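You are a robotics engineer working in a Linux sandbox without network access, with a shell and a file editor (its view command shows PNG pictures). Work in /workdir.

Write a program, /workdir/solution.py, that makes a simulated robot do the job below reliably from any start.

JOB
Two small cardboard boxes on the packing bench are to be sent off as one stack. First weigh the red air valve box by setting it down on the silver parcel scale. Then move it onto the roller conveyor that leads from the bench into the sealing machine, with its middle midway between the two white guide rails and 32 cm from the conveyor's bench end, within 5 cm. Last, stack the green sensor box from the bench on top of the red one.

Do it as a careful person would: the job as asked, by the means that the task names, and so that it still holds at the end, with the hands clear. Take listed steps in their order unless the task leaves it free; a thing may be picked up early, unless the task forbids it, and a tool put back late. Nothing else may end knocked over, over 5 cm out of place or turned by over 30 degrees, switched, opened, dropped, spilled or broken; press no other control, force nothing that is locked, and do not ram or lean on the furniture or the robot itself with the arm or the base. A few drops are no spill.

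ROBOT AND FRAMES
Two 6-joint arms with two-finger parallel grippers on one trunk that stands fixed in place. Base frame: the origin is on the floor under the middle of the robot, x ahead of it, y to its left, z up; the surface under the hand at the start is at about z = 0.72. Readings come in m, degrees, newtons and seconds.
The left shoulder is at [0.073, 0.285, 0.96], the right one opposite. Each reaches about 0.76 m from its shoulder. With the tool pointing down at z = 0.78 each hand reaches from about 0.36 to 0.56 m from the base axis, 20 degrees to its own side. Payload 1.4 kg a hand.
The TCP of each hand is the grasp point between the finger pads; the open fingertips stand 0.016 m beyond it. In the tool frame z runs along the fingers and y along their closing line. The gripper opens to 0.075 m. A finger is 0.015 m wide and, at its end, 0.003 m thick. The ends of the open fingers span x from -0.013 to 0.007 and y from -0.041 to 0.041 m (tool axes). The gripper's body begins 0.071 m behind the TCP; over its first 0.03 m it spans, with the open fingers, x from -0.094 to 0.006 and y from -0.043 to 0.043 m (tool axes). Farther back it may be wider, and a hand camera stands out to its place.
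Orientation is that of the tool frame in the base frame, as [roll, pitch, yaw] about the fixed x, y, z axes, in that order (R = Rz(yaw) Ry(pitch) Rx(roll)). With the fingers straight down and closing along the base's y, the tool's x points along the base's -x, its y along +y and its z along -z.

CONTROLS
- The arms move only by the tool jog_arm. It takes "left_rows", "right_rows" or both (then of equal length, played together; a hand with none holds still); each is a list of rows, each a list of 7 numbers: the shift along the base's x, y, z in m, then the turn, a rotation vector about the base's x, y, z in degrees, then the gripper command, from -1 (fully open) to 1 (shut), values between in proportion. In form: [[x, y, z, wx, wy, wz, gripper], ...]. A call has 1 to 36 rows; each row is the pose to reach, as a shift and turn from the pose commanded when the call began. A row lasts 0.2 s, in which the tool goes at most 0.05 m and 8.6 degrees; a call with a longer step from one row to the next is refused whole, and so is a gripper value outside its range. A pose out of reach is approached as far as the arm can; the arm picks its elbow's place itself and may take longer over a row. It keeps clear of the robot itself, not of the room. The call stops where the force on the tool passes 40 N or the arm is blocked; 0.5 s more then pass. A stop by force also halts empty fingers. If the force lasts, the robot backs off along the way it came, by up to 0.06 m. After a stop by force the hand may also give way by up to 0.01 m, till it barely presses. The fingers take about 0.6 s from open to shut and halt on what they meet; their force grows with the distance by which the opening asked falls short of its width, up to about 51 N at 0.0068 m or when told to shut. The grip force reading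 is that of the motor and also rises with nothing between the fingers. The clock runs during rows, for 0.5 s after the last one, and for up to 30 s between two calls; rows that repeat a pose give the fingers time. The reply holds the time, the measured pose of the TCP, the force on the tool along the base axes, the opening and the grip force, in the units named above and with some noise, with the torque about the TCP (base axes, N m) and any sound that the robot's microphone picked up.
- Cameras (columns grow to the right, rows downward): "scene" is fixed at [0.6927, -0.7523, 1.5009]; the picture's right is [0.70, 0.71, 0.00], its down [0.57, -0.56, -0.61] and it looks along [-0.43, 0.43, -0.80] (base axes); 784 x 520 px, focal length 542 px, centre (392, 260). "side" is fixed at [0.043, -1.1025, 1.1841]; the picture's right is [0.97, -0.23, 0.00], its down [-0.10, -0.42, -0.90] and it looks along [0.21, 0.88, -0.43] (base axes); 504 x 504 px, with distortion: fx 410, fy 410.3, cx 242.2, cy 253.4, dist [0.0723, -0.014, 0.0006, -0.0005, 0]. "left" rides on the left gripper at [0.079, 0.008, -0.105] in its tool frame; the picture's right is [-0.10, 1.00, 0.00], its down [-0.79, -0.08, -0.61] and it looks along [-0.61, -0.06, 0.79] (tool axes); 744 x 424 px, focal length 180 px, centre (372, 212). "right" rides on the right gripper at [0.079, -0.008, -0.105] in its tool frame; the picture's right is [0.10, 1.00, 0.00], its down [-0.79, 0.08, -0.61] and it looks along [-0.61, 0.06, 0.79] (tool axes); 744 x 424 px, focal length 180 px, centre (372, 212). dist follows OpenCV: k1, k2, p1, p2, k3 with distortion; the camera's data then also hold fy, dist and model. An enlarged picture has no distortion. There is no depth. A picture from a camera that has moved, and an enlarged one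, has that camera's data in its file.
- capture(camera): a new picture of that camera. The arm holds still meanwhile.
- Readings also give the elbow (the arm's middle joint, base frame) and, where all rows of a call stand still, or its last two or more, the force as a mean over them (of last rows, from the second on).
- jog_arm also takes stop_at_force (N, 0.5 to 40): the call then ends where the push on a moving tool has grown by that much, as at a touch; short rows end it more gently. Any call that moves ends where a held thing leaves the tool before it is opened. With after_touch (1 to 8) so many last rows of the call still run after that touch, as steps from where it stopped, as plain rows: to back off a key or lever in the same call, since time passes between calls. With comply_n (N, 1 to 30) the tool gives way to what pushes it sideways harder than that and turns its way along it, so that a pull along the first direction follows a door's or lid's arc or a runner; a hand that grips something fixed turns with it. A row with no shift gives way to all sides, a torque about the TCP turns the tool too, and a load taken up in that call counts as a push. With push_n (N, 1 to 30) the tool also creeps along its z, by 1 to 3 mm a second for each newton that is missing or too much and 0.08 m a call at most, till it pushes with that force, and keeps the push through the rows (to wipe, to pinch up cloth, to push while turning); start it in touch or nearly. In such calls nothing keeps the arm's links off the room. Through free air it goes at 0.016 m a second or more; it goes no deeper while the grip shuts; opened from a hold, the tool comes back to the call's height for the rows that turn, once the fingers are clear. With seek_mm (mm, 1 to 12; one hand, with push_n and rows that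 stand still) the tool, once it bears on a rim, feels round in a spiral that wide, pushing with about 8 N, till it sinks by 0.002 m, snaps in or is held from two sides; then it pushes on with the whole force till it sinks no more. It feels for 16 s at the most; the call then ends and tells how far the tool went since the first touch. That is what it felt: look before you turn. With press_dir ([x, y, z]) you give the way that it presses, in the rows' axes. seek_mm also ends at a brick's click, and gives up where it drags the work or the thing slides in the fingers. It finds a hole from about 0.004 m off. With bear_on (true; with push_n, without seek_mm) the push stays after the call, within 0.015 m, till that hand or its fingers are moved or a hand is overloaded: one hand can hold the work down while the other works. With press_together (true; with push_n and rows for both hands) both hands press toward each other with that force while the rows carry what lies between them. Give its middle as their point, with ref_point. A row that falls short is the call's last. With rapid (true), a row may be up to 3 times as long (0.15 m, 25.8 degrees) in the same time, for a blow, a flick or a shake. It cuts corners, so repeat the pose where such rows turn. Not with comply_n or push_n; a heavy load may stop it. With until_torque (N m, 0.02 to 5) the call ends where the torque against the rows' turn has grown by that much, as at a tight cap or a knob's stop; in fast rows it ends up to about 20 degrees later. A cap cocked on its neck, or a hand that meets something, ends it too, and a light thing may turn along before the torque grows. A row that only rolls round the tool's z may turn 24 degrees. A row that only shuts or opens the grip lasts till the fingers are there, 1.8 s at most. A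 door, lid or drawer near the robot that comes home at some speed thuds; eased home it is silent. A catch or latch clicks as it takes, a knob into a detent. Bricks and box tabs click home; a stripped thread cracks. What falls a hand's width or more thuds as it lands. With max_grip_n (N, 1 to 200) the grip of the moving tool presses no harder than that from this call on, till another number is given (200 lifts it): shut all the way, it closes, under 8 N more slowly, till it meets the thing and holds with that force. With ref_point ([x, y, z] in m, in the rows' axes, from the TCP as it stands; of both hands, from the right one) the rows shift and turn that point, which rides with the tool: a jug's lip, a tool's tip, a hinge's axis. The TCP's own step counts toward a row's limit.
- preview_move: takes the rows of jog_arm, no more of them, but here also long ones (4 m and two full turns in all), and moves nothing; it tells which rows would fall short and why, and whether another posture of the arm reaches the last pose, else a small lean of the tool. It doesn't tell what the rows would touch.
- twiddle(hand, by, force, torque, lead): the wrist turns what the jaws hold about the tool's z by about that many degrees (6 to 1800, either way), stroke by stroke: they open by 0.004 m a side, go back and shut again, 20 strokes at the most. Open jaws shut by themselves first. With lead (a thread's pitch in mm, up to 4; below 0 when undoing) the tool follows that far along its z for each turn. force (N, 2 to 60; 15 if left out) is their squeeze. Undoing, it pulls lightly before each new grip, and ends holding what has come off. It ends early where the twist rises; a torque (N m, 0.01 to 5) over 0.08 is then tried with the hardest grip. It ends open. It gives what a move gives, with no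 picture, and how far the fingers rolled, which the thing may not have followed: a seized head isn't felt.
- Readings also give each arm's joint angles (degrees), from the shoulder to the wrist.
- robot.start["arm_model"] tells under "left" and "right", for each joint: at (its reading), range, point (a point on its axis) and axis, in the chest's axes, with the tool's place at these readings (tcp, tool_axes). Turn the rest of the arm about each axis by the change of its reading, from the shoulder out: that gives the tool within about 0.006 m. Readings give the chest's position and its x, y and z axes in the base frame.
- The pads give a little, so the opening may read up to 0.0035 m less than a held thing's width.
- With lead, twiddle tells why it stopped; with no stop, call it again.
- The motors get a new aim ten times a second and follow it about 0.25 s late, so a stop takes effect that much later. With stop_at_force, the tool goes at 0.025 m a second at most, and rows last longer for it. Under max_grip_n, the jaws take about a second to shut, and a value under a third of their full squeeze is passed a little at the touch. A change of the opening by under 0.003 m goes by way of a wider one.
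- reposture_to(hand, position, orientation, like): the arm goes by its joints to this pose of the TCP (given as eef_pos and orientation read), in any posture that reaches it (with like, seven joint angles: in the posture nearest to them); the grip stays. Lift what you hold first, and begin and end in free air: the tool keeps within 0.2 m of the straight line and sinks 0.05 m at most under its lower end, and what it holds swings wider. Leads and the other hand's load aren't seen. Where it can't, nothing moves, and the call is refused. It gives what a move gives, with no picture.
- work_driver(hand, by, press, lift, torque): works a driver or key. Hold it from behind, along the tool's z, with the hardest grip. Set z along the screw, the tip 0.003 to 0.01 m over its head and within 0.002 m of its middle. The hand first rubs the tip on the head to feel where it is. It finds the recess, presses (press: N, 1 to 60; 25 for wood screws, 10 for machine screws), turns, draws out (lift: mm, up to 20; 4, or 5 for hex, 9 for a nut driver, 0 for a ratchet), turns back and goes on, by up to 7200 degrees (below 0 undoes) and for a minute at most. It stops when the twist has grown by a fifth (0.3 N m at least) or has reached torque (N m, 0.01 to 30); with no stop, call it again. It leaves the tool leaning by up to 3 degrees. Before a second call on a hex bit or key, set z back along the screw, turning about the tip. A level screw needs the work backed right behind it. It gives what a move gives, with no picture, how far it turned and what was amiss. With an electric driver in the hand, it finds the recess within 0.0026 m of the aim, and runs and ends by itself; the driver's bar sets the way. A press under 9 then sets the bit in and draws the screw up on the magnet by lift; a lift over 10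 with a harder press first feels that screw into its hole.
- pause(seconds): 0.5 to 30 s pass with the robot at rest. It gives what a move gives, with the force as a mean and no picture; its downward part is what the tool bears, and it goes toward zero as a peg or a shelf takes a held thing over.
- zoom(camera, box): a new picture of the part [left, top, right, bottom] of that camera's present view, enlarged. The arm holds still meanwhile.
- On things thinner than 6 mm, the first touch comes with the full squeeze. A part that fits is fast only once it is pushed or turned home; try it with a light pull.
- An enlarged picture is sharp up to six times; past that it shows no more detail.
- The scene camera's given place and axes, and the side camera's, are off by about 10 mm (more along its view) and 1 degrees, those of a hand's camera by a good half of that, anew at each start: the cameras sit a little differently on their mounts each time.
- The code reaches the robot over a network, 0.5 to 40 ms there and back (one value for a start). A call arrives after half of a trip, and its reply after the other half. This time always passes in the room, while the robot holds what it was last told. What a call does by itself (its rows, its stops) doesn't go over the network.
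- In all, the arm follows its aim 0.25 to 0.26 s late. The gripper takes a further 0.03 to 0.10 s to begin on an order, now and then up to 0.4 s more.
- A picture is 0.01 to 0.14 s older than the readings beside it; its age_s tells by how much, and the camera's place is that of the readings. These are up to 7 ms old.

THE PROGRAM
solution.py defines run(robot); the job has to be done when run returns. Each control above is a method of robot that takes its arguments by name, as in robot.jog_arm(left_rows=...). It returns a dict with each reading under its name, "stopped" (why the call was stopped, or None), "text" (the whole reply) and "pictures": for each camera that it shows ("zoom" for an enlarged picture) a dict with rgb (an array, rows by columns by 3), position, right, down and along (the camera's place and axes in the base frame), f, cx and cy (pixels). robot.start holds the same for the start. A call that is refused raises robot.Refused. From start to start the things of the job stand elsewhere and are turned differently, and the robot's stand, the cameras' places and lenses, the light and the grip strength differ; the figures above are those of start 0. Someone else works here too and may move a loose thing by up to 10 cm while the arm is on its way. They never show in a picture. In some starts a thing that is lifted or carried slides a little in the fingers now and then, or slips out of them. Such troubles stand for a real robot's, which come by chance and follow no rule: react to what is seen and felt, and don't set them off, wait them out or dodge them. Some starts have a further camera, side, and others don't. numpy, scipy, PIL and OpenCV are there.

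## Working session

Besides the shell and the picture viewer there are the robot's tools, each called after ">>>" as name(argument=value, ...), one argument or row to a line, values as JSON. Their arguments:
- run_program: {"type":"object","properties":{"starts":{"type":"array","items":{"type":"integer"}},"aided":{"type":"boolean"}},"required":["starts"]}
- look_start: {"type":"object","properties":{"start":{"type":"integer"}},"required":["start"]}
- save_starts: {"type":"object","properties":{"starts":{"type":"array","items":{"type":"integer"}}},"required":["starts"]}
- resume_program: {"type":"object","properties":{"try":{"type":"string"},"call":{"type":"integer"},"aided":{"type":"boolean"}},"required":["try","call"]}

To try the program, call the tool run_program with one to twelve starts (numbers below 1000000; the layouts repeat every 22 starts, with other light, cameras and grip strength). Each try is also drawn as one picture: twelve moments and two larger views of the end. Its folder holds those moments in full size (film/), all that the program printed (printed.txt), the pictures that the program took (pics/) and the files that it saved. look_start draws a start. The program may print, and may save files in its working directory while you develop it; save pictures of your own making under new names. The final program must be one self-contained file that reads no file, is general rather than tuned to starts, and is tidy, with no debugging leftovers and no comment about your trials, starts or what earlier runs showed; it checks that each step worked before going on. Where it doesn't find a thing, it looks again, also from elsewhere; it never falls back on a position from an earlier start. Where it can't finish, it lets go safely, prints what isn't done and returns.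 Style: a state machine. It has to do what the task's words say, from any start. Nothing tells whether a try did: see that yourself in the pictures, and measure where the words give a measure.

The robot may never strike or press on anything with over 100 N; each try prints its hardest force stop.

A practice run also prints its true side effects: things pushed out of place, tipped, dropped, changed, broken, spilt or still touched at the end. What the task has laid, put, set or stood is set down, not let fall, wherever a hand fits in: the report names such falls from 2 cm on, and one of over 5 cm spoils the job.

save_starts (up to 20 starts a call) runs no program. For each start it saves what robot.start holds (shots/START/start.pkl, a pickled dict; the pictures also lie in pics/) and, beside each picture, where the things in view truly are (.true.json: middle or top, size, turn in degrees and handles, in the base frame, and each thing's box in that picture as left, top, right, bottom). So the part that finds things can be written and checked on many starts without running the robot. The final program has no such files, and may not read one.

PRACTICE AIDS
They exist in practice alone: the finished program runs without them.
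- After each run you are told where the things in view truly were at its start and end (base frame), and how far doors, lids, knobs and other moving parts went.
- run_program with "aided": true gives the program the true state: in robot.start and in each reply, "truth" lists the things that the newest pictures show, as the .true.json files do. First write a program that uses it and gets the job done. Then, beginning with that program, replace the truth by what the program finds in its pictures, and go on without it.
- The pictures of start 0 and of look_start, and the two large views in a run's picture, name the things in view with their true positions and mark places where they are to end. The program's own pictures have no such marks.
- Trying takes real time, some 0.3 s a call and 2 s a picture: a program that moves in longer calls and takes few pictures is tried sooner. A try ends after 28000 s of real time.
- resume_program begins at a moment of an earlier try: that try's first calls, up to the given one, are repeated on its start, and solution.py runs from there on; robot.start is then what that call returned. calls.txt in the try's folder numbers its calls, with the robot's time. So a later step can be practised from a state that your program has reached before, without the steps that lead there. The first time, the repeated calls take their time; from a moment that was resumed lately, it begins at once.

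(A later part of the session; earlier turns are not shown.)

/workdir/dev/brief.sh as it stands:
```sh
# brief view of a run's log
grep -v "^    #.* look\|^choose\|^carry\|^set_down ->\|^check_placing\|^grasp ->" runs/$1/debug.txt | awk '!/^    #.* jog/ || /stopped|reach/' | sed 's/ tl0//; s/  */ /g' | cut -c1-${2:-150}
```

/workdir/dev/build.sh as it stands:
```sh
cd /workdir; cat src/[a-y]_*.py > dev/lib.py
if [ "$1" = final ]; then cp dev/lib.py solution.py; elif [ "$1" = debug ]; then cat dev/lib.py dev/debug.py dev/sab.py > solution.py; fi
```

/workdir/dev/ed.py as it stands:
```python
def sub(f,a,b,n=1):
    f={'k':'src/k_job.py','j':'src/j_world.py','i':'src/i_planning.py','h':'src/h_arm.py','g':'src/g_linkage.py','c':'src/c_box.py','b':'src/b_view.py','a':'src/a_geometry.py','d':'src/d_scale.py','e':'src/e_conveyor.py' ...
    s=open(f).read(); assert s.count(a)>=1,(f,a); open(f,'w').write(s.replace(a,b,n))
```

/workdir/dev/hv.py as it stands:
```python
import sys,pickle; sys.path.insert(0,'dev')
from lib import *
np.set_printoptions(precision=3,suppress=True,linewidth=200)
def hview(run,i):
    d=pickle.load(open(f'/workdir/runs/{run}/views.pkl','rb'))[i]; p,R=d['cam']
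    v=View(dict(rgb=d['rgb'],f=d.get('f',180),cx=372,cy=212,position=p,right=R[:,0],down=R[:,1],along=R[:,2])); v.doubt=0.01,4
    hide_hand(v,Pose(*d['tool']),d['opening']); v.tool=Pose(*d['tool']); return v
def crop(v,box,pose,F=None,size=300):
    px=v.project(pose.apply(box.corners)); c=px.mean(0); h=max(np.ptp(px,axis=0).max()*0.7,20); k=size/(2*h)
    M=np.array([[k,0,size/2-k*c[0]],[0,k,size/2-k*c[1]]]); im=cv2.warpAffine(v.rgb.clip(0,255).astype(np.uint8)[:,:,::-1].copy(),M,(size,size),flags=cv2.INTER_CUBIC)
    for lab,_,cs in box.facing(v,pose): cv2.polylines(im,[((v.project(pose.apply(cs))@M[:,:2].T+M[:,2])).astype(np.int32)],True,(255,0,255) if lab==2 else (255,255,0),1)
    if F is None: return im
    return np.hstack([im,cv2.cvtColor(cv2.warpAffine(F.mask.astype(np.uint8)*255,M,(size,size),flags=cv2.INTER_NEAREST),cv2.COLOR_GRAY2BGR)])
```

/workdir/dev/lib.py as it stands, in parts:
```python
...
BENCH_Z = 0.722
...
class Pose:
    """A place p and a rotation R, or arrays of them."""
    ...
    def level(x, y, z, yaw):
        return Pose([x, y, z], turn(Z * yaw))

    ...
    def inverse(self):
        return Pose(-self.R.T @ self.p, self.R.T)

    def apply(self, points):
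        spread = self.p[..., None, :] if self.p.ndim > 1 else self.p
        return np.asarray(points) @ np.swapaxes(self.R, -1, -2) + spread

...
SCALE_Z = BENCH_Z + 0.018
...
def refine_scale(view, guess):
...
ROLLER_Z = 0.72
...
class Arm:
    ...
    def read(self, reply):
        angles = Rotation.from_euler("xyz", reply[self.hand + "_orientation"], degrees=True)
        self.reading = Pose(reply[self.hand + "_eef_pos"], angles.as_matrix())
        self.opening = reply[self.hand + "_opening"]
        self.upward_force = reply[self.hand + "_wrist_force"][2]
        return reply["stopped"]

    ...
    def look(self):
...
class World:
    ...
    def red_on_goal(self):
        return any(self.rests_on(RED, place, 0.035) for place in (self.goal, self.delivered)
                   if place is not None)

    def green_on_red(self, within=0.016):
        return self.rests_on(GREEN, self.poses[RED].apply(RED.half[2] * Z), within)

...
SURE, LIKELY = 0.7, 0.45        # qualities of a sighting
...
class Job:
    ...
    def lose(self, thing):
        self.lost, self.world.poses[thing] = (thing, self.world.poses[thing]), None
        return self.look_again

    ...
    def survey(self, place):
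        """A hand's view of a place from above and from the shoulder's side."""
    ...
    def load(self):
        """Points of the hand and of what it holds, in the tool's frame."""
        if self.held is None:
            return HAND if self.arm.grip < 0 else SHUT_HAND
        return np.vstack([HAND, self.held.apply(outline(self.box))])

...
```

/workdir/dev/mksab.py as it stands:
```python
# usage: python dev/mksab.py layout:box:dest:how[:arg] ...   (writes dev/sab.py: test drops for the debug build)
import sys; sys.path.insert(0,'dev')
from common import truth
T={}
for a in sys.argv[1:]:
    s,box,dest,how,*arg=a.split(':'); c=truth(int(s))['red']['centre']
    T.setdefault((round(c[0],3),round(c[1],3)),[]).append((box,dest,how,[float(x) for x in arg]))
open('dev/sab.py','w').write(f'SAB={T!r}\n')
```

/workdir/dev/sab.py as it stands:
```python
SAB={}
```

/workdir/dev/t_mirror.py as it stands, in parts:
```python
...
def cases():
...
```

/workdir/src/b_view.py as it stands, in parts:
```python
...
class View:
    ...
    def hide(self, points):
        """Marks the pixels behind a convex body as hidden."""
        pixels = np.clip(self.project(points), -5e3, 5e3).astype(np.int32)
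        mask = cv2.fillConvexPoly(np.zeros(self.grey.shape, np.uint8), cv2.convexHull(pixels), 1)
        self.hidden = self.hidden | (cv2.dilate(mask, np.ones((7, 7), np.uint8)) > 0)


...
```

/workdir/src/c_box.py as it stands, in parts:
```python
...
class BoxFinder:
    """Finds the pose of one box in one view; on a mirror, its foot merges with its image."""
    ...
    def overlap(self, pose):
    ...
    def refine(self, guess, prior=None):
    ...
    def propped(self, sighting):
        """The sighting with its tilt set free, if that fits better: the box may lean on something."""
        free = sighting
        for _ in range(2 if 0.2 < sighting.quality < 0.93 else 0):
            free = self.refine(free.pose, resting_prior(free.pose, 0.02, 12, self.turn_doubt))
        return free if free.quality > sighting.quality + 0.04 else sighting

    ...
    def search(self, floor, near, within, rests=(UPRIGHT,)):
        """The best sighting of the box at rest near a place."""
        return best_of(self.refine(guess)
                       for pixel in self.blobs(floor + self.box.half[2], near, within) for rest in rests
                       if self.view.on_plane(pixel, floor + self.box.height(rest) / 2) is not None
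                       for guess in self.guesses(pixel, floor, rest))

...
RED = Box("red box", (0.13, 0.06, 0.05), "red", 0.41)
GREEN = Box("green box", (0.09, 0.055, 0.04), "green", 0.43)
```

View /workdir/dev/views.png

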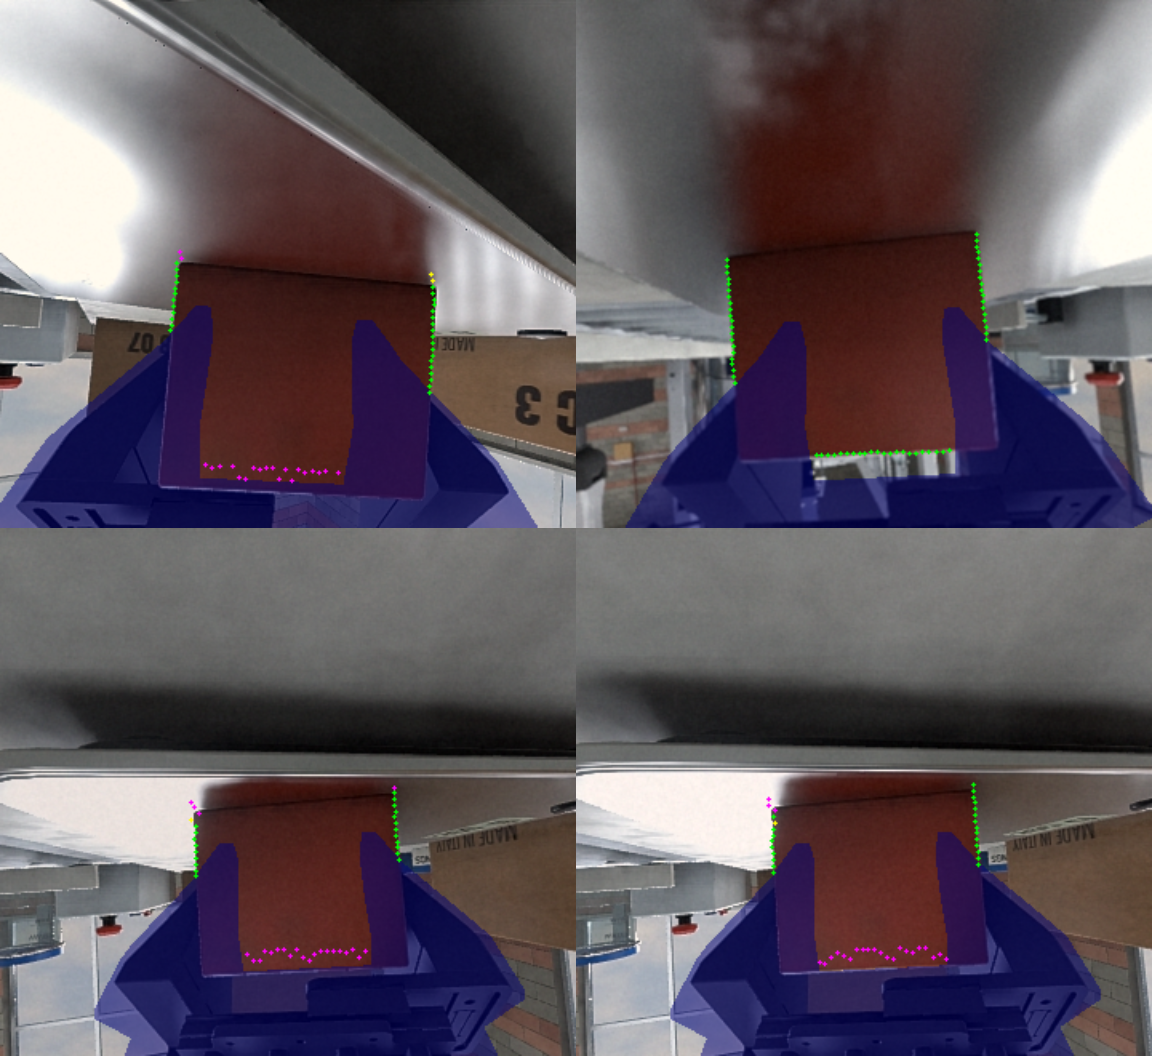

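```bash
cd /workdir && cat > /tmp/e.py <<'E'
import sys; sys.path.insert(0,'dev')
from ed import sub
sub('k','''        world, view = self.world, self.arm.look()
        for box in (GREEN, RED):
            if not self.sight(box, view) and self.visits["finish"] == 1:
                return self.lose(box)
        if not (world.red_on_goal() and world.green_on_red(0.02)):
            return self.choose
''','''        world, is_first = self.world, self.visits["finish"] == 1
        view = self.arm.look() if is_first else self.survey(world.poses[GREEN].p)
        if not self.sight(GREEN, view):
            return self.lose(GREEN)
        red_shows = self.sight(RED, view)   # where it does not, the green box's height tells of it
        stands = world.red_on_goal() and world.green_on_red(0.02)
        if is_first and not (red_shows and stands):
            return self.finish
        if not stands:
            return self.choose
''')
sub('k','''        finder = BoxFinder(thing, view)
        floor = self.world.floor(thing, near) if within < 0.3 else BENCH_Z
        best =''','''        floor = self.world.floor(thing, near) if within < 0.3 else BENCH_Z
        finder = self.finder(thing, view, floor)
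        best =''')
sub('k','''    def sight(self, thing, view):
        """Finds a thing again in a hand's view, at or near its last place; tells whether it did."""
        world, last = self.world, self.world.poses[thing]
        if thing is RED and self.held is None and world.green_on_red(0.05):
            view.hide(world.poses[GREEN].apply(GREEN.corners))
        if thing == "scale":
            sighting = refine_scale(view, last)
        else:
            finder = BoxFinder(thing, view)
            sighting = finder.propped(finder.refine(last))
''','''    def finder(self, box, view, floor):
        """A finder for a box on a floor; a green box that lies on the red one is hidden from it."""
        green = self.world.poses[GREEN]
        if box is RED and self.held is None and green and green.p[2] > ROLLER_Z + RED.size[2]:
            view.hide(green.apply(GREEN.corners))
        return BoxFinder(box, view, on_mirror=floor == SCALE_Z)

    def sight(self, thing, view):
        """Finds a thing again in a hand's view, at or near its last place; tells whether it did."""
        last = self.world.poses[thing]
        if thing == "scale":
            sighting = refine_scale(view, last)
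        else:
            finder = self.finder(thing, view, self.world.floor(thing, last.p))
            sighting = finder.propped(finder.refine(last))
            if sighting.quality < SURE and finder.overlap(last) > 0.88:     # it has not moved
                return True
''')
E
python /tmp/e.py && sh dev/build.sh && cat > dev/t_m3.py <<'E'
from t_mirror import *
for run,i,last in cases():
    if run[-4:] not in ('1050','1091','1053'): continue
    v=hview(run,i); P=Pose.level(*np.array(last[:3])/1000,last[3]); F=BoxFinder(RED,v,True); s=F.propped(F.refine(P))
    if s.quality<0.8: print(run,i,round(s.quality,2),round(F.overlap(P),2))
E
python dev/t_m3.py; grep -n -B6 -A6 "fell short" runs/028_start1082/debug.txt runs/028_start1082/printed.txt | cut -c1-170 | head -30;  sh dev/brief.sh 028_start1082 | sed -n 5,40p
```

```text
027_start1050 10 0.63 0.97
027_start1053 14 0.11 0.27
028_start1091 26 0.44 0.94
028_start1091 30 0.45 0.93
runs/028_start1082/printed.txt-1-The red box is weighed.
runs/028_start1082/printed.txt:2:grasp: the arm fell short
runs/028_start1082/printed.txt-3-Done: the red box is weighed and lies on the conveyor, with the green box on top.
search -> check_conveyor red b [ 435.6 -303.5 747. ] y93 l0 green [ 564. -286.2 742. ] y169 l0 scale [ 453.9 -524.6 740. ] y0 l0 conve [ 55.6 -562.6 7
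check_conveyor -> choose red b [ 398.2 -290.4 747. ] y93 l0 green [ 526.6 -273.2 742. ] y169 l0 scale [ 416.5 -511.6 740. ] y0 l0 conve [ 18.2 -549.6 
 sight True red b [ 420.5 -291.7 747. ] y95 l0 q [94.2 98.2] tilt [1.6 0.5 0. ] sag 1.9
approach -> choose 
 sight True red b [ 420.9 -291.7 747. ] y96 l0 q [97.7 97.7] tilt [ 1.6 -0.3 0. ] sag -0.7
approach -> grasp hold [-0. -0. -0.] [180. 0. 0.]
 sight True red b [ 424.4 -236.2 747. ] y99 l0 q [25.7 96. ] tilt [ 2.2 -1.9 0. ] sag 0.5
 sight True red b [ 429.4 -238.8 747. ] y99 l0 q [99.9 99.9] tilt [ 1.6 -1.2 0. ] sag 0.9
 sight True red b [ 428.1 -232.9 747. ] y99 l0 q [99.8 99.8] tilt [2.4 1.3 0. ] sag -0.0
approach -> grasp hold [13. 0. 0.8] [180. 0. -10.]
 sight True red b [ 426.4 -233.2 747. ] y99 l0 q [99.7 99.7] tilt [2.4 1.8 0. ] sag 0.1
 sight True red b [ 426.7 -235.4 747. ] y99 l0 q [92.5 92.5] tilt [2.2 1.8 0. ] sag 0.4
 held [-15.4 0.3 2.2] [ 0.1 10.6 0.1] q [88.9 88.9]
 target [ 416.5 -511.6 765. ] 45 scale
 held [-15.5 0.3 2.7] [ 0. 10.7 0.2] q [97.5 97.5]
 sight True scale [ 423.3 -514.5 740. ] y2 l0 q [98.7 98.7] tilt [3. 4. 0.] sag 0.4
 target [ 423.3 -514.5 765. ] 45 scale
 held [-15.5 0.2 2.5] [-0. 10.6 0.2] q [97.9 97.9]
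 confirm False 0.29 scale [ 423.3 -514.5 740. ] y2 l0
 target [ 423.3 -514.5 765. ] 45 scale
 held [-15.5 0.3 2.8] [-0.1 10.7 0.1] q [97.6 97.6]
 sight True scale [ 425. -515.6 740. ] y2 l0 q [93.6 93.6] tilt [3.1 4.7 0. ] sag 0.4
 target [ 425. -515.6 765. ] 45 scale
 held [-15.5 0.2 2.5] [ 0.1 10.5 0.2] q [98.8 98.8]
 confirm True 0.85 scale [ 421.3 -506.6 740. ] y2 l0
 target [ 421.3 -506.6 765. ] 45 scale
 sight True red b [ 423.9 -504.3 765. ] y45 l0 q [98.6 98.6] tilt [3.7 2.4 0. ] sag 2.4
 sight True red b [ 422.8 -507.6 765. ] y45 l0 q [94.8 94.8] tilt [2.8 1.8 0. ] sag 1.9
approach -> grasp hold [-0. -0. -0.] [-180. 0. 0.]
 sight True red b [ 421.7 -507.9 765. ] y45 l0 q [89.7 91.9] tilt [2.6 0.7 0. ] sag 0.8
recover -> choose 
 sight True red b [ 427.1 -504.7 765. ] y45 l0 q [96.6 96.6] tilt [1. 1.1 0. ] sag 2.5
approach -> grasp hold [-0. -0. -0.] [0. 0. 0.]
 sight True red b [ 425.9 -503.4 765. ] y45 l0 q [97.7 97.7] tilt [1.2 1.5 0. ] sag 1.8
 sight True red b [ 424.5 -503.1 765. ] y45 l0 q [88.4 89.5] tilt [1.5 1.5 0. ] sag 0.9
 held [-0.5 1. -2.9] [-0.3 -0.2 0. ] q [97.8 97.8]
```

```bash
cd /workdir && grep -n -B16 -A8 "^recover" runs/028_start1082/debug.txt | cut -c1-190; grep -n -A3 "look 14 " runs/027_start1053/debug.txt | cut -c1-150; cat runs/028_start1082/calls.txt | sed -n 55,66p | cut -c1-220
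```

```text
80-   sight True red b [ 423.9 -504.3  765. ] y45 l0 q [98.6 98.6] tilt [3.7 2.4 0. ] sag 2.4
81-check_placing -> choose 
82-choose -> approach 
83-    #43 jog r 2 p [ 426.8 -503.3  865.7] F [ 5.3 -2.4 -1.5] o 74.8 0.1  
84-    #44 look 14 r fq0.96
85-   sight True red b [ 422.8 -507.6  765. ] y45 l0 q [94.8 94.8] tilt [2.8 1.8 0. ] sag 1.9
86-approach -> grasp hold [-0. -0. -0.] [-180.    0.    0.]
87-    #45 jog r 4 p [ 423.1 -507.3  821.9] F [0.4 0.  2.7] o 74.8 0.0  
88-    #46 jog r 1 p [ 419.2 -504.7  807.8] F [-4.2  2.8  0.1] o 74.8 0.0  
89-    #47 jog r 1 p [ 424.2 -507.5  812.4] F [-6.5  4.3  1.3] o 74.8 0.1  
90-    #48 look 15 r fq0.96
91-   sight True red b [ 421.7 -507.9  765. ] y45 l0 q [89.7 91.9] tilt [2.6 0.7 0. ] sag 0.8
92-    #49 jog r 8 p [ 426.9 -510.   803.5] F [-6.3  3.2 17.6] o 75.1 1.0  
93-    #51 jog r 3 p [ 427.1 -509.8  803.5] F [-4.2  1.8 17.1] o 74.8 0.7  
94-    #52 jog r 7 p [ 417.1 -506.1  850.9] F [-0.8 -0.2 -1.6] o 74.8 0.0  
95-    #53 jog r 2 p [ 423.3 -511.3  899.4] F [-1.   1.7 -1.6] o 74.8 0.1  
96:recover -> choose 
97-choose -> approach 
98-    #54 jog r 24 p [ 425.3 -511.5  872. ] F [ 0.8 -1.1  1.4] o 74.8 0.1  
99-    #55 look 16 r fq0.96
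100-   sight True red b [ 427.1 -504.7  765. ] y45 l0 q [96.6 96.6] tilt [1.  1.1 0. ] sag 2.5
101-approach -> grasp hold [-0. -0. -0.] [0. 0. 0.]
102-    #56 jog r 4 p [ 427.6 -504.5  815.2] F [-2.2  0.3  2.5] o 74.8 0.0  
103-    #57 jog r 1 p [ 427.1 -504.6  811.2] F [ 2.6 -1.3  2.3] o 74.8 0.1  
104-    #58 look 17 r fq0.96
89:    #53 look 14 r fq0.95
90-   sight True red b [ 505.7 -675.   765. ] y-54 l0 q [92.1 99.8] tilt [ 2.1 -1.3  0. ] sag -2.6
91-approach -> grasp hold [-0.   0.   0.9] [ -0.   0. -30.]
92-    #54 jog r 5 p [ 498.8 -663.   812.6] F [0.5 0.4 0.4] o 74.8 0.0  
55 73.0 s capture
56 74.4 s jog_arm
57 75.1 s jog_arm
58 75.1 s capture
59 77.3 s jog_arm
60 78.0 s jog_arm
61 78.0 s capture
62 79.8 s jog_arm
63 80.9 s jog_arm
64 81.6 s jog_arm
65 81.6 s capture
66 86.3 s jog_arm
```

```bash
cd /workdir && grep -v "weighed" runs/02[1278]_start*/printed.txt | cut -c6-150; cat > dev/t_off.py <<'E'
import re,glob,numpy as np
rows=[]
for d in sorted(glob.glob('runs/02[1278]_start*')):
    L=open(d+'/debug.txt').read().split('\n')
    for k,l in enumerate(L):
        if l.startswith('approach -> grasp'):
            F=[];n=0
            for m in L[k+1:k+20]:
                if 'sight' in m: n+=1
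                if n==2 or not m.startswith(' '): break
                f=re.search(r'F \[\s*(\S+)\s+(\S+)\s+([-\d.]+)',m)
                if f and n==1: F.append(float(f[3]))
            if F: rows.append((max(F),d,k))
rows.sort(reverse=True); print(len(rows),rows[:12])
E
python dev/t_off.py
```

```text
022_start1037/printed.txt:grasp: stopped in row 1 (left hand): the held thing left the tool; the commanded pose is now the measured one
022_start1037/printed.txt:The green box has left the hand.
022_start1043/printed.txt:grasp: stopped in row 1 (right hand): the force on the tool passed its limit at 41 N (the readings are from after the s
027_start1053/printed.txt:set_down: stopped in row 8 (right hand): the held thing left the tool; the commanded pose is now the measured one
027_start1053/printed.txt:The red box has left the hand.
027_start1054/printed.txt:regrip: stopped in row 1 (left hand): the held thing left the tool; the commanded pose is now the measured one
027_start1054/printed.txt:The red box has left the hand.
027_start1054/printed.txt:set_down: stopped in row 8 (left hand): the held thing left the tool; the commanded pose is now the measured one
027_start1054/printed.txt:The red box has left the hand.
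027_start1054/printed.txt:set_down: stopped in row 9 (left hand): the held thing left the tool; the commanded pose is now the measured one
027_start1054/printed.txt:The red box has left the hand.
028_start1079/printed.txt:The red box is nowhere to be seen.
028_start1079/printed.txt:Not done: setting it on the conveyor; stacking the green box on it
028_start1082/printed.txt:grasp: the arm fell short
028_start1085/printed.txt:carry: stopped in row 7 (right hand): the held thing left the tool; the commanded pose is now the measured one
028_start1085/printed.txt:The red box has left the hand.
028_start1085/printed.txt:carry: stopped in row 7 (right hand): the held thing left the tool; the commanded pose is now the measured one
028_start1085/printed.txt:The red box has left the hand.
028_start1086/printed.txt:carry: stopped in row 7 (right hand): the held thing left the tool; the commanded pose is now the measured one
028_start1086/printed.txt:The red box has left the hand.
028_start1088/printed.txt:carry: stopped in row 9 (right hand): the held thing left the tool; the commanded pose is now the measured one
028_start1088/printed.txt:The red box has left the hand.
028_start1088/printed.txt:set_down: stopped in row 8 (right hand): the held thing left the tool; the commanded pose is now the measured one
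028_start1088/printed.txt:The red box has left the hand.
028_start1098/printed.txt:carry: stopped in row 18 (left hand): the held thing left the tool; the commanded pose is now the measured one
028_start1098/printed.txt:The red box has left the hand.
028_start1098/printed.txt:set_down: stopped in row 8 (left hand): the held thing left the tool; the commanded pose is now the measured one
028_start1098/printed.txt:The red box has left the hand.
180 [(26.4, 'runs/022_start1043', 13), (17.6, 'runs/028_start1082', 85), (5.4, 'runs/027_start1054', 206), (3.9, 'runs/027_start1050', 14), (3.6, 'runs/028_start1091', 59), (3.6, 'runs/028_start1091', 14), (3.4, 'runs/027_start1059', 19), (3.4, 'runs/027_start1051', 100), (3.3, 'runs/028_start1091', 189), (3.3, 'runs/027_start1068', 59), (3.3, 'runs/027_start1053', 132), (3.3, 'runs/022_start1047', 20)]
```

```bash
cd /workdir && sed -n 10,26p runs/022_start1043/debug.txt | cut -c1-170; cat > dev/t_off.py <<'E'
from hv import *
import re,glob,os
rows=[]
for d in sorted(glob.glob('runs/02[1278]_start*')):
    L=open(d+'/debug.txt').read().split('\n'); V=pickle.load(open(d+'/views.pkl','rb'))
    for k,l in enumerate(L):
        if l.startswith('approach -> grasp'):
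            out=[]
            for m in L[k+1:k+20]:
                if not m.startswith(' ') or len(out)==2: break
                f=re.search(r'look (\d+)',m)
                if f: T=Pose(*V[int(f[1])]['tool'])
                f=re.search(r'sight True \D+\[\s*([-\d.]+)\s+([-\d.]+)\s+([-\d.]+)',m)
                if f: out.append(T.inverse().apply(np.array([float(x) for x in f.groups()])/1000)[1]*1000)
            if out and abs(out[0])<15: rows.append((out[0],out[1] if len(out)>1 else np.nan,d[-4:]))
A=np.array([r[:2] for r in rows]); print(len(A),np.nanpercentile(abs(A),[50,80,90,97,100],axis=0).T)
print([ (round(a,1),round(b,1),c) for a,b,c in sorted(rows,key=lambda r:-abs(r[0]))[:16]])
E
python dev/t_off.py
```

```text
choose -> approach 
    #6 jog r 19 p [ 519.1 -284.6  850.6] F [ 0.3 -0.1  3.4] o 75.0 0.0  
    #7 look 1 r fq0.97
   sight True red b [ 518.4 -258.9  747. ] y75 l0 q [88.3 99.7] tilt [ 0.3 -0.1  0. ] sag -1.6
approach -> grasp hold [-0.   0.   1.1] [ -0.   0. -20.]
    #8 jog r 5 p [ 516.6 -272.2  788.2] F [3.1 0.  0.4] o 75.0 0.0  
    #9 jog r 1 p [ 512.5 -268.9  781.5] F [-3.2 -0.4 -0.4] o 75.0 0.0  
    #10 jog r 1 p [ 514.5 -266.4  788.1] F [ 0.4 -0.1 -1.7] o 75.0 0.0  
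    #11 jog r 1 p [ 516.2 -266.7  791.6] F [-0.4  0.  -1.8] o 75.0 0.0  
    #12 look 2 r fq0.97
   sight True red b [ 518.9 -258.5  747. ] y75 l0 q [94. 94.] tilt [ 0.4 -0.2  0. ] sag -0.1
    #13 jog r 8 p [ 524.6 -264.1  787.7] F [-0.7 -3.2 13.1] o 75.0 0.1  
    #14 jog r 1 p [ 525.  -263.6  785.4] F [-5.3 -5.  26.4] o 75.0 0.1  
    #15 jog r 1 p [ 518.1 -263.3  786.4] F [-1.8  0.7  3. ] o 75.0 0.0 stopped in row 1 (right hand): the force on the tool passed its limit at 41 N (the readings are fro
    #17 jog r 3 p [ 524.  -263.6  786.6] F [-1.9  0.5  2.1] o 75.0 0.1  ['stops so far:1, the hardest at 41 N']
    #18 jog r 7 p [ 516.2 -280.8  865.1] F [ 3.7  0.6 -2.5] o 75.0 0.2  ['stops so far:1, the hardest at 41 N']
    #19 jog r 1 p [ 519.4 -283.1  880.7] F [-1.6 -0.3 -2.5] o 75.0 0.0  ['stops so far:1, the hardest at 41 N']
169 [[ 1.6    3.588  4.557  6.23  14.165]
 [ 1.544  3.048  4.886 15.836 29.29 ]]
[(np.float64(-14.2), np.float64(-11.2), '1046'), (np.float64(13.4), np.float64(6.9), '1086'), (np.float64(9.9), np.float64(17.8), '1082'), (np.float64(-8.4), np.float64(-1.7), '1013'), (np.float64(-6.9), np.float64(-5.5), '1042'), (np.float64(-6.2), np.float64(0.8), '1047'), (np.float64(-6.1), np.float64(-1.6), '1084'), (np.float64(5.8), np.float64(2.4), '1049'), (np.float64(5.3), np.float64(1.1), '1048'), (np.float64(-5.1), np.float64(-29.3), '1091'), (np.float64(-4.9), np.float64(-7.8), '1079'), (np.float64(4.8), np.float64(1.1), '1054'), (np.float64(-4.8), np.float64(16.7), '1091'), (np.float64(-4.8), np.float64(15.8), '1091'), (np.float64(-4.6), np.float64(-1.0), '1050'), (np.float64(-4.6), np.float64(-1.3), '1054')]
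```

```bash
cd /workdir && python dev/mksab.py && sh dev/build.sh debug
```

```text
(no output)
```

>>> run_program(
  starts=[1079,1091,1085],
)

```text
start 1079: the program ran to its end; ended at 123 s after 90 calls; force stops 0; side effects: none; picture: runs/029_start1079/film.png
truly, at the start (base frame, m): parts pack middle [0.452, -0.229, 0.747], turned -172.0 degrees; parcel scale pan top [0.425, -0.55, 0.74], turned 90.0 degrees; infeed conveyor top [0.025, -0.586, 0.72], turned 90.0 degrees; parts pack middle [0.592, -0.365, 0.742], turned 110.0 degrees; measuring jug middle [0.45, 0.13, 0.794], turned 70.0 degrees; parcel scale middle [0.443, -0.55, 0.731], turned 90.0 degrees; parcel scale tare button middle [0.529, -0.495, 0.741], slid to -0.0 (shut 0.0, open 0.002); first infeed roller middle [0.308, -0.618, 0.698], turned to 0.0 degrees (shut 0.0, open 360.0); second infeed roller middle [0.247, -0.618, 0.698], turned to 0.0 degrees (shut 0.0, open 360.0); third infeed roller middle [0.185, -0.618, 0.698], turned to 0.0 degrees (shut 0.0, open 360.0); fourth infeed roller middle [0.124, -0.618, 0.698], turned to 0.0 degrees (shut 0.0, open 360.0); fifth infeed roller middle [0.062, -0.618, 0.698], turned to 0.0 degrees (shut 0.0, open 360.0)
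truly, at the end (base frame, m): parts pack middle [0.035, -0.59, 0.745], turned 179.0 degrees; parcel scale pan top [0.425, -0.55, 0.74], turned 90.0 degrees; infeed conveyor top [0.025, -0.586, 0.72], turned 90.0 degrees; parts pack middle [0.035, -0.591, 0.79], turned -2.0 degrees; pen pot middle [0.43, 0.54, 0.771], turned 90.0 degrees; spray bottle trigger middle [0.596, 0.507, 0.947], turned to -0.0 degrees (shut 0.0, open 20.0); parcel scale middle [0.443, -0.55, 0.731], turned 90.0 degrees; measuring jug middle [0.45, 0.13, 0.794], turned 70.0 degrees; parcel scale tare button middle [0.529, -0.495, 0.741], slid to -0.0 (shut 0.0, open 0.002); spray bottle middle [0.63, 0.52, 0.857], turned 20.0 degrees; first infeed roller middle [0.308, -0.618, 0.698], turned to 0.0 degrees (shut 0.0, open 360.0); second infeed roller middle [0.247, -0.618, 0.698], turned to 0.0 degrees (shut 0.0, open 360.0); third infeed roller middle [0.185, -0.618, 0.698], turned to 0.0 degrees (shut 0.0, open 360.0)
truly, parts that move: parcel scale tare button slides from 0 (shut) to 2 (open) mm: -0 at the start, -0 to -0 on the way, -0 at the end; first infeed roller turns from 0 (shut) to 360 (open) degrees: 0 at the start, 0 to 0 on the way, 0 at the end; second infeed roller turns from 0 (shut) to 360 (open) degrees: 0 at the start, 0 to 0 on the way, 0 at the end; third infeed roller turns from 0 (shut) to 360 (open) degrees: 0 at the start, 0 to 0 on the way, 0 at the end; fourth infeed roller turns from 0 (shut) to 360 (open) degrees: 0 at the start, 0 to 0 on the way, 0 at the end; fifth infeed roller turns from 0 (shut) to 360 (open) degrees: 0 at the start, 0 to 0 on the way, -0 at the end; spray bottle trigger turns from 0 (shut) to 20 (open) degrees: -0 at the start, -0 to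 -0 on the way, -0 at the end; sixth infeed roller turns from 0 (shut) to 360 (open) degrees: 0 at the start, 0 to 0 on the way, 0 at the end
The red box is weighed.
Done: the red box is weighed and lies on the conveyor, with the green box on top.

start 1091: the program ran to its end; ended at 173 s after 139 calls; force stops 0; side effects: none; picture: runs/029_start1091/film.png
truly, at the start (base frame, m): parts pack middle [0.448, 0.175, 0.747], turned -29.0 degrees; parcel scale pan top [0.684, 0.048, 0.74], turned 135.0 degrees; infeed conveyor top [0.362, -0.326, 0.72], turned 135.0 degrees; parts pack middle [0.564, 0.247, 0.742], turned -133.0 degrees; measuring jug middle [0.192, 0.521, 0.794], turned 148.0 degrees; dispatch card middle [0.166, 0.732, 0.723], turned 131.0 degrees; plain side flap of box a-twelve middle [0.626, 0.52, 1.025], turned to -5.0 degrees (shut 90.0, open -10.0); fourth infeed roller middle [0.454, -0.279, 0.698], turned to 0.0 degrees (shut 0.0, open 360.0); third infeed roller middle [0.497, -0.235, 0.698], turned to 0.0 degrees (shut 0.0, open 360.0); fifth infeed roller middle [0.41, -0.322, 0.698], turned to 0.0 degrees (shut 0.0, open 360.0); rubber stamp middle [0.304, 0.799, 0.761], turned 135.0 degrees; second infeed roller middle [0.541, -0.192, 0.698], turned to 0.0 degrees (shut 0.0, open 360.0); sixth infeed roller middle [0.367, -0.366, 0.698], turned to 0.0 degrees (shut 0.0, open 360.0); first infeed roller middle [0.584, -0.148, 0.698], turned to 0.0 degrees (shut 0.0, open 360.0); seventh infeed roller middle [0.323, -0.409, 0.698], turned to 0.0 degrees (shut 0.0, open 360.0); spray bottle trigger middle [-0.008, 0.851, 0.947], turned to -0.0 degrees (shut 0.0, open 20.0)
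truly, at the end (base frame, m): parts pack middle [0.365, -0.318, 0.745], turned 46.0 degrees; parcel scale pan top [0.684, 0.048, 0.74], turned 135.0 degrees; infeed conveyor top [0.362, -0.326, 0.72], turned 135.0 degrees; parts pack middle [0.368, -0.32, 0.79], turned -135.0 degrees; measuring jug middle [0.192, 0.521, 0.794], turned 148.0 degrees; sixth infeed roller middle [0.367, -0.366, 0.698], turned to -0.0 degrees (shut 0.0, open 360.0); seventh infeed roller middle [0.323, -0.409, 0.698], turned to 0.0 degrees (shut 0.0, open 360.0); fifth infeed roller middle [0.41, -0.322, 0.698], turned to -0.0 degrees (shut 0.0, open 360.0); eighth infeed roller middle [0.28, -0.453, 0.698], turned to 0.0 degrees (shut 0.0, open 360.0); fourth infeed roller middle [0.454, -0.279, 0.698], turned to 0.0 degrees (shut 0.0, open 360.0); ninth infeed roller middle [0.236, -0.496, 0.698], turned to 0.0 degrees (shut 0.0, open 360.0); third infeed roller middle [0.497, -0.235, 0.698], turned to 0.0 degrees (shut 0.0, open 360.0); flap kicker middle [0.082, -0.593, 1.141], turned to -0.0 degrees (shut 0.0, open 92.0); tenth infeed roller middle [0.193, -0.54, 0.698], turned to 0.0 degrees (shut 0.0, open 360.0); plain side flap of box a-twelve middle [0.626, 0.52, 1.025], turned to -5.0 degrees (shut 90.0, open -10.0); second infeed roller middle [0.541, -0.192, 0.698], turned to 0.0 degrees (shut 0.0, open 360.0)
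truly, parts that move: plain side flap of box a-twelve turns from 90 (shut) to -10 (open) degrees: -5 at the start, -5 to -5 on the way, -5 at the end; fourth infeed roller turns from 0 (shut) to 360 (open) degrees: 0 at the start, 0 to 0 on the way, 0 at the end; third infeed roller turns from 0 (shut) to 360 (open) degrees: 0 at the start, 0 to 0 on the way, 0 at the end; fifth infeed roller turns from 0 (shut) to 360 (open) degrees: 0 at the start, 0 to 0 on the way, -0 at the end; second infeed roller turns from 0 (shut) to 360 (open) degrees: 0 at the start, 0 to 0 on the way, 0 at the end; sixth infeed roller turns from 0 (shut) to 360 (open) degrees: 0 at the start, 0 to 0 on the way, -0 at the end; first infeed roller turns from 0 (shut) to 360 (open) degrees: 0 at the start, 0 to 0 on the way, 0 at the end; seventh infeed roller turns from 0 (shut) to 360 (open) degrees: 0 at the start, 0 to 0 on the way, 0 at the end
The red box is weighed.
Done: the red box is weighed and lies on the conveyor, with the green box on top.

start 1085: the program ran to its end; ended at 118 s after 86 calls; force stops 0; side effects: none; picture: runs/029_start1085/film.png
truly, at the start (base frame, m): parts pack middle [0.483, -0.136, 0.747], turned -9.0 degrees; parcel scale pan top [0.462, -0.451, 0.74], turned 90.0 degrees; infeed conveyor top [0.025, -0.536, 0.72], turned 90.0 degrees; parts pack middle [0.437, -0.256, 0.742], turned 17.0 degrees; measuring jug middle [0.45, 0.18, 0.794], turned 70.0 degrees; parcel scale middle [0.48, -0.451, 0.731], turned 90.0 degrees; second infeed roller middle [0.247, -0.568, 0.698], turned to 0.0 degrees (shut 0.0, open 360.0); first infeed roller middle [0.308, -0.568, 0.698], turned to 0.0 degrees (shut 0.0, open 360.0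); third infeed roller middle [0.185, -0.568, 0.698], turned to 0.0 degrees (shut 0.0, open 360.0); parcel scale tare button middle [0.566, -0.396, 0.741], slid to -0.0 (shut 0.0, open 0.002); fourth infeed roller middle [0.124, -0.568, 0.698], turned to 0.0 degrees (shut 0.0, open 360.0)
truly, at the end (base frame, m): parts pack middle [0.027, -0.536, 0.745], turned 1.0 degrees; parcel scale pan top [0.462, -0.451, 0.74], turned 90.0 degrees; infeed conveyor top [0.025, -0.536, 0.72], turned 90.0 degrees; parts pack middle [0.025, -0.539, 0.79], turned 0.0 degrees; pen pot middle [0.43, 0.59, 0.771], turned 90.0 degrees; measuring jug middle [0.45, 0.18, 0.794], turned 70.0 degrees; parcel scale middle [0.48, -0.451, 0.731], turned 90.0 degrees; spray bottle trigger middle [0.595, 0.558, 0.947], turned to -0.0 degrees (shut 0.0, open 20.0); parcel scale tare button middle [0.566, -0.396, 0.741], slid to -0.0 (shut 0.0, open 0.002); second infeed roller middle [0.247, -0.568, 0.698], turned to 0.0 degrees (shut 0.0, open 360.0); first infeed roller middle [0.308, -0.568, 0.698], turned to 0.0 degrees (shut 0.0, open 360.0); third infeed roller middle [0.185, -0.568, 0.698], turned to 0.0 degrees (shut 0.0, open 360.0); fourth infeed roller middle [0.124, -0.568, 0.698], turned to 0.0 degrees (shut 0.0, open 360.0); spray bottle middle [0.63, 0.57, 0.857], turned 20.0 degrees
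truly, parts that move: second infeed roller turns from 0 (shut) to 360 (open) degrees: 0 at the start, 0 to 0 on the way, 0 at the end; first infeed roller turns from 0 (shut) to 360 (open) degrees: 0 at the start, 0 to 0 on the way, 0 at the end; third infeed roller turns from 0 (shut) to 360 (open) degrees: 0 at the start, 0 to 0 on the way, 0 at the end; parcel scale tare button slides from 0 (shut) to 2 (open) mm: -0 at the start, -0 to -0 on the way, -0 at the end; fourth infeed roller turns from 0 (shut) to 360 (open) degrees: 0 at the start, 0 to 0 on the way, 0 at the end; spray bottle trigger turns from 0 (shut) to 20 (open) degrees: -0 at the start, -0 to -0 on the way, -0 at the end; fifth infeed roller turns from 0 (shut) to 360 (open) degrees: 0 at the start, 0 to 0 on the way, 0 at the end; sixth infeed roller turns from 0 (shut) to 360 (open) degrees: 0 at the start, 0 to 0 on the way, 0 at the end
The red box is weighed.
Done: the red box is weighed and lies on the conveyor, with the green box on top.
```

```bash
cd /workdir && for s in 1079 1085; do sh dev/brief.sh 029_start$s | tail -8; echo; done; sh dev/brief.sh 029_start1091 | sed -n 18,34p
```

```text
 target [ 29.8 -596.1 790. ] -2 red box
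 sight True green [ 35.2 -590.2 790. ] y-1 l0 q [98.3 98.3] tilt [2.2 6.1 0. ] sag 2.8
 sight True green [ 37.4 -588.6 790. ] y-1 l0 q [97.4 97.4] tilt [3.6 7.4 0. ] sag 3.3
 sight False red b [ 29.8 -596.1 745. ] y178 l0 q [5.3 5.3] tilt [3.6 7.4 0. ] sag 3.3
finish -> finish red b [ 29.8 -596.1 745. ] y178 l0 green [ 37.4 -588.6 790. ] y-1 l0 scale [ 433.6 -553.6 740. ] y-0 l0 conve [ 22.3 -595.1 720. ] y-
 sight True green [ 29.2 -602.5 790. ] y-4 l0 q [68.6 73.6] tilt [2.1 4.2 0. ] sag -5.0
 sight True red b [ 28.1 -598.1 745. ] y178 l0 q [88.3 88.4] tilt [1. 2.7 0. ] sag 3.0
finish -> None red b [ 28.1 -598.1 745. ] y178 l0 green [ 29.2 -602.5 790. ] y-4 l0 scale [ 433.6 -553.6 740. ] y-0 l0 conve [ 22.3 -595.1 720. ] y-1 

 target [ 26. -539.8 790. ] 0 red box
 held [-0.5 0.2 10.2] [ 1.3 -4.9 -0.2] q [87. 87.]
 confirm True 0.97 red b [ 26.2 -541.8 745. ] y-0 l0
 target [ 26.2 -541.8 790. ] 0 red box
 sight True green [ 25.8 -537.6 790. ] y-1 l0 q [91. 91.] tilt [-0.5 2. 0. ] sag 3.4
 sight True green [ 25.7 -535.7 790. ] y-1 l0 q [91.7 91.7] tilt [-0.7 3.3 0. ] sag 3.8
 sight True red b [ 27.3 -531.8 745. ] y2 l0 q [93.8 93.8] tilt [-0.1 2.8 0. ] sag 6.9
finish -> None red b [ 27.3 -531.8 745. ] y2 l0 green [ 25.7 -535.7 790. ] y-1 l0 scale [ 464.7 -454.5 740. ] y-1 l0 conve [ 20.8 -540.8 720. ] y0 l0 

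 target [678.7 53.3 765. ] -30 scale
 sight True red b [675.8 54.6 765. ] y-30 l0 q [99.9 99.9] tilt [4. 2. 0.] sag 7.1
 sight True red b [676. 54.5 765. ] y-30 l0 q [99.7 99.7] tilt [3.9 2. 0. ] sag 7.2
approach -> grasp hold [-0. 0. -1.] [ -0. -0. -50.]
 sight True red b [674.9 51.3 765. ] y-30 l0 q [97.7 97.7] tilt [3.8 2.1 0. ] sag 7.6
 sight True red b [674.8 51.9 765. ] y-30 l0 q [97.6 97.6] tilt [3.1 1.9 0. ] sag 8.7
 held [ 0. 0.5 -1.6] [-0.1 50. -0.8] q [99.7 99.7]
 target [450.4 177.2 747. ] 45 bench
 target [450.4 177.2 747. ] 45 bench
 held [ 0.3 -0.3 -1.4] [ 0.5 50.4 -0.2] q [96.2 96.2]
 target [450.4 177.2 747. ] 45 bench
 sight True red b [449.6 177.3 747. ] y45 l0 q [99.1 99.1] tilt [3.8 1.5 0. ] sag -3.7
 sight True red b [452.6 188.1 747. ] y42 l0 q [98.1 98.1] tilt [0.9 2.1 0. ] sag 10.0
approach -> grasp hold [0. 0. 0.1] [ -0. -0. -40.]
 sight True red b [450.8 190.7 747. ] y42 l0 q [98.4 98.4] tilt [0.7 2. 0. ] sag 11.7
 sight True red b [450.4 191.7 747. ] y42 l0 q [99.9 99.9] tilt [0.6 2. 0. ] sag 12.5
 held [ 1. 0.3 -1. ] [-0.1 40.4 -0.3] q [98.3 98.3]
```

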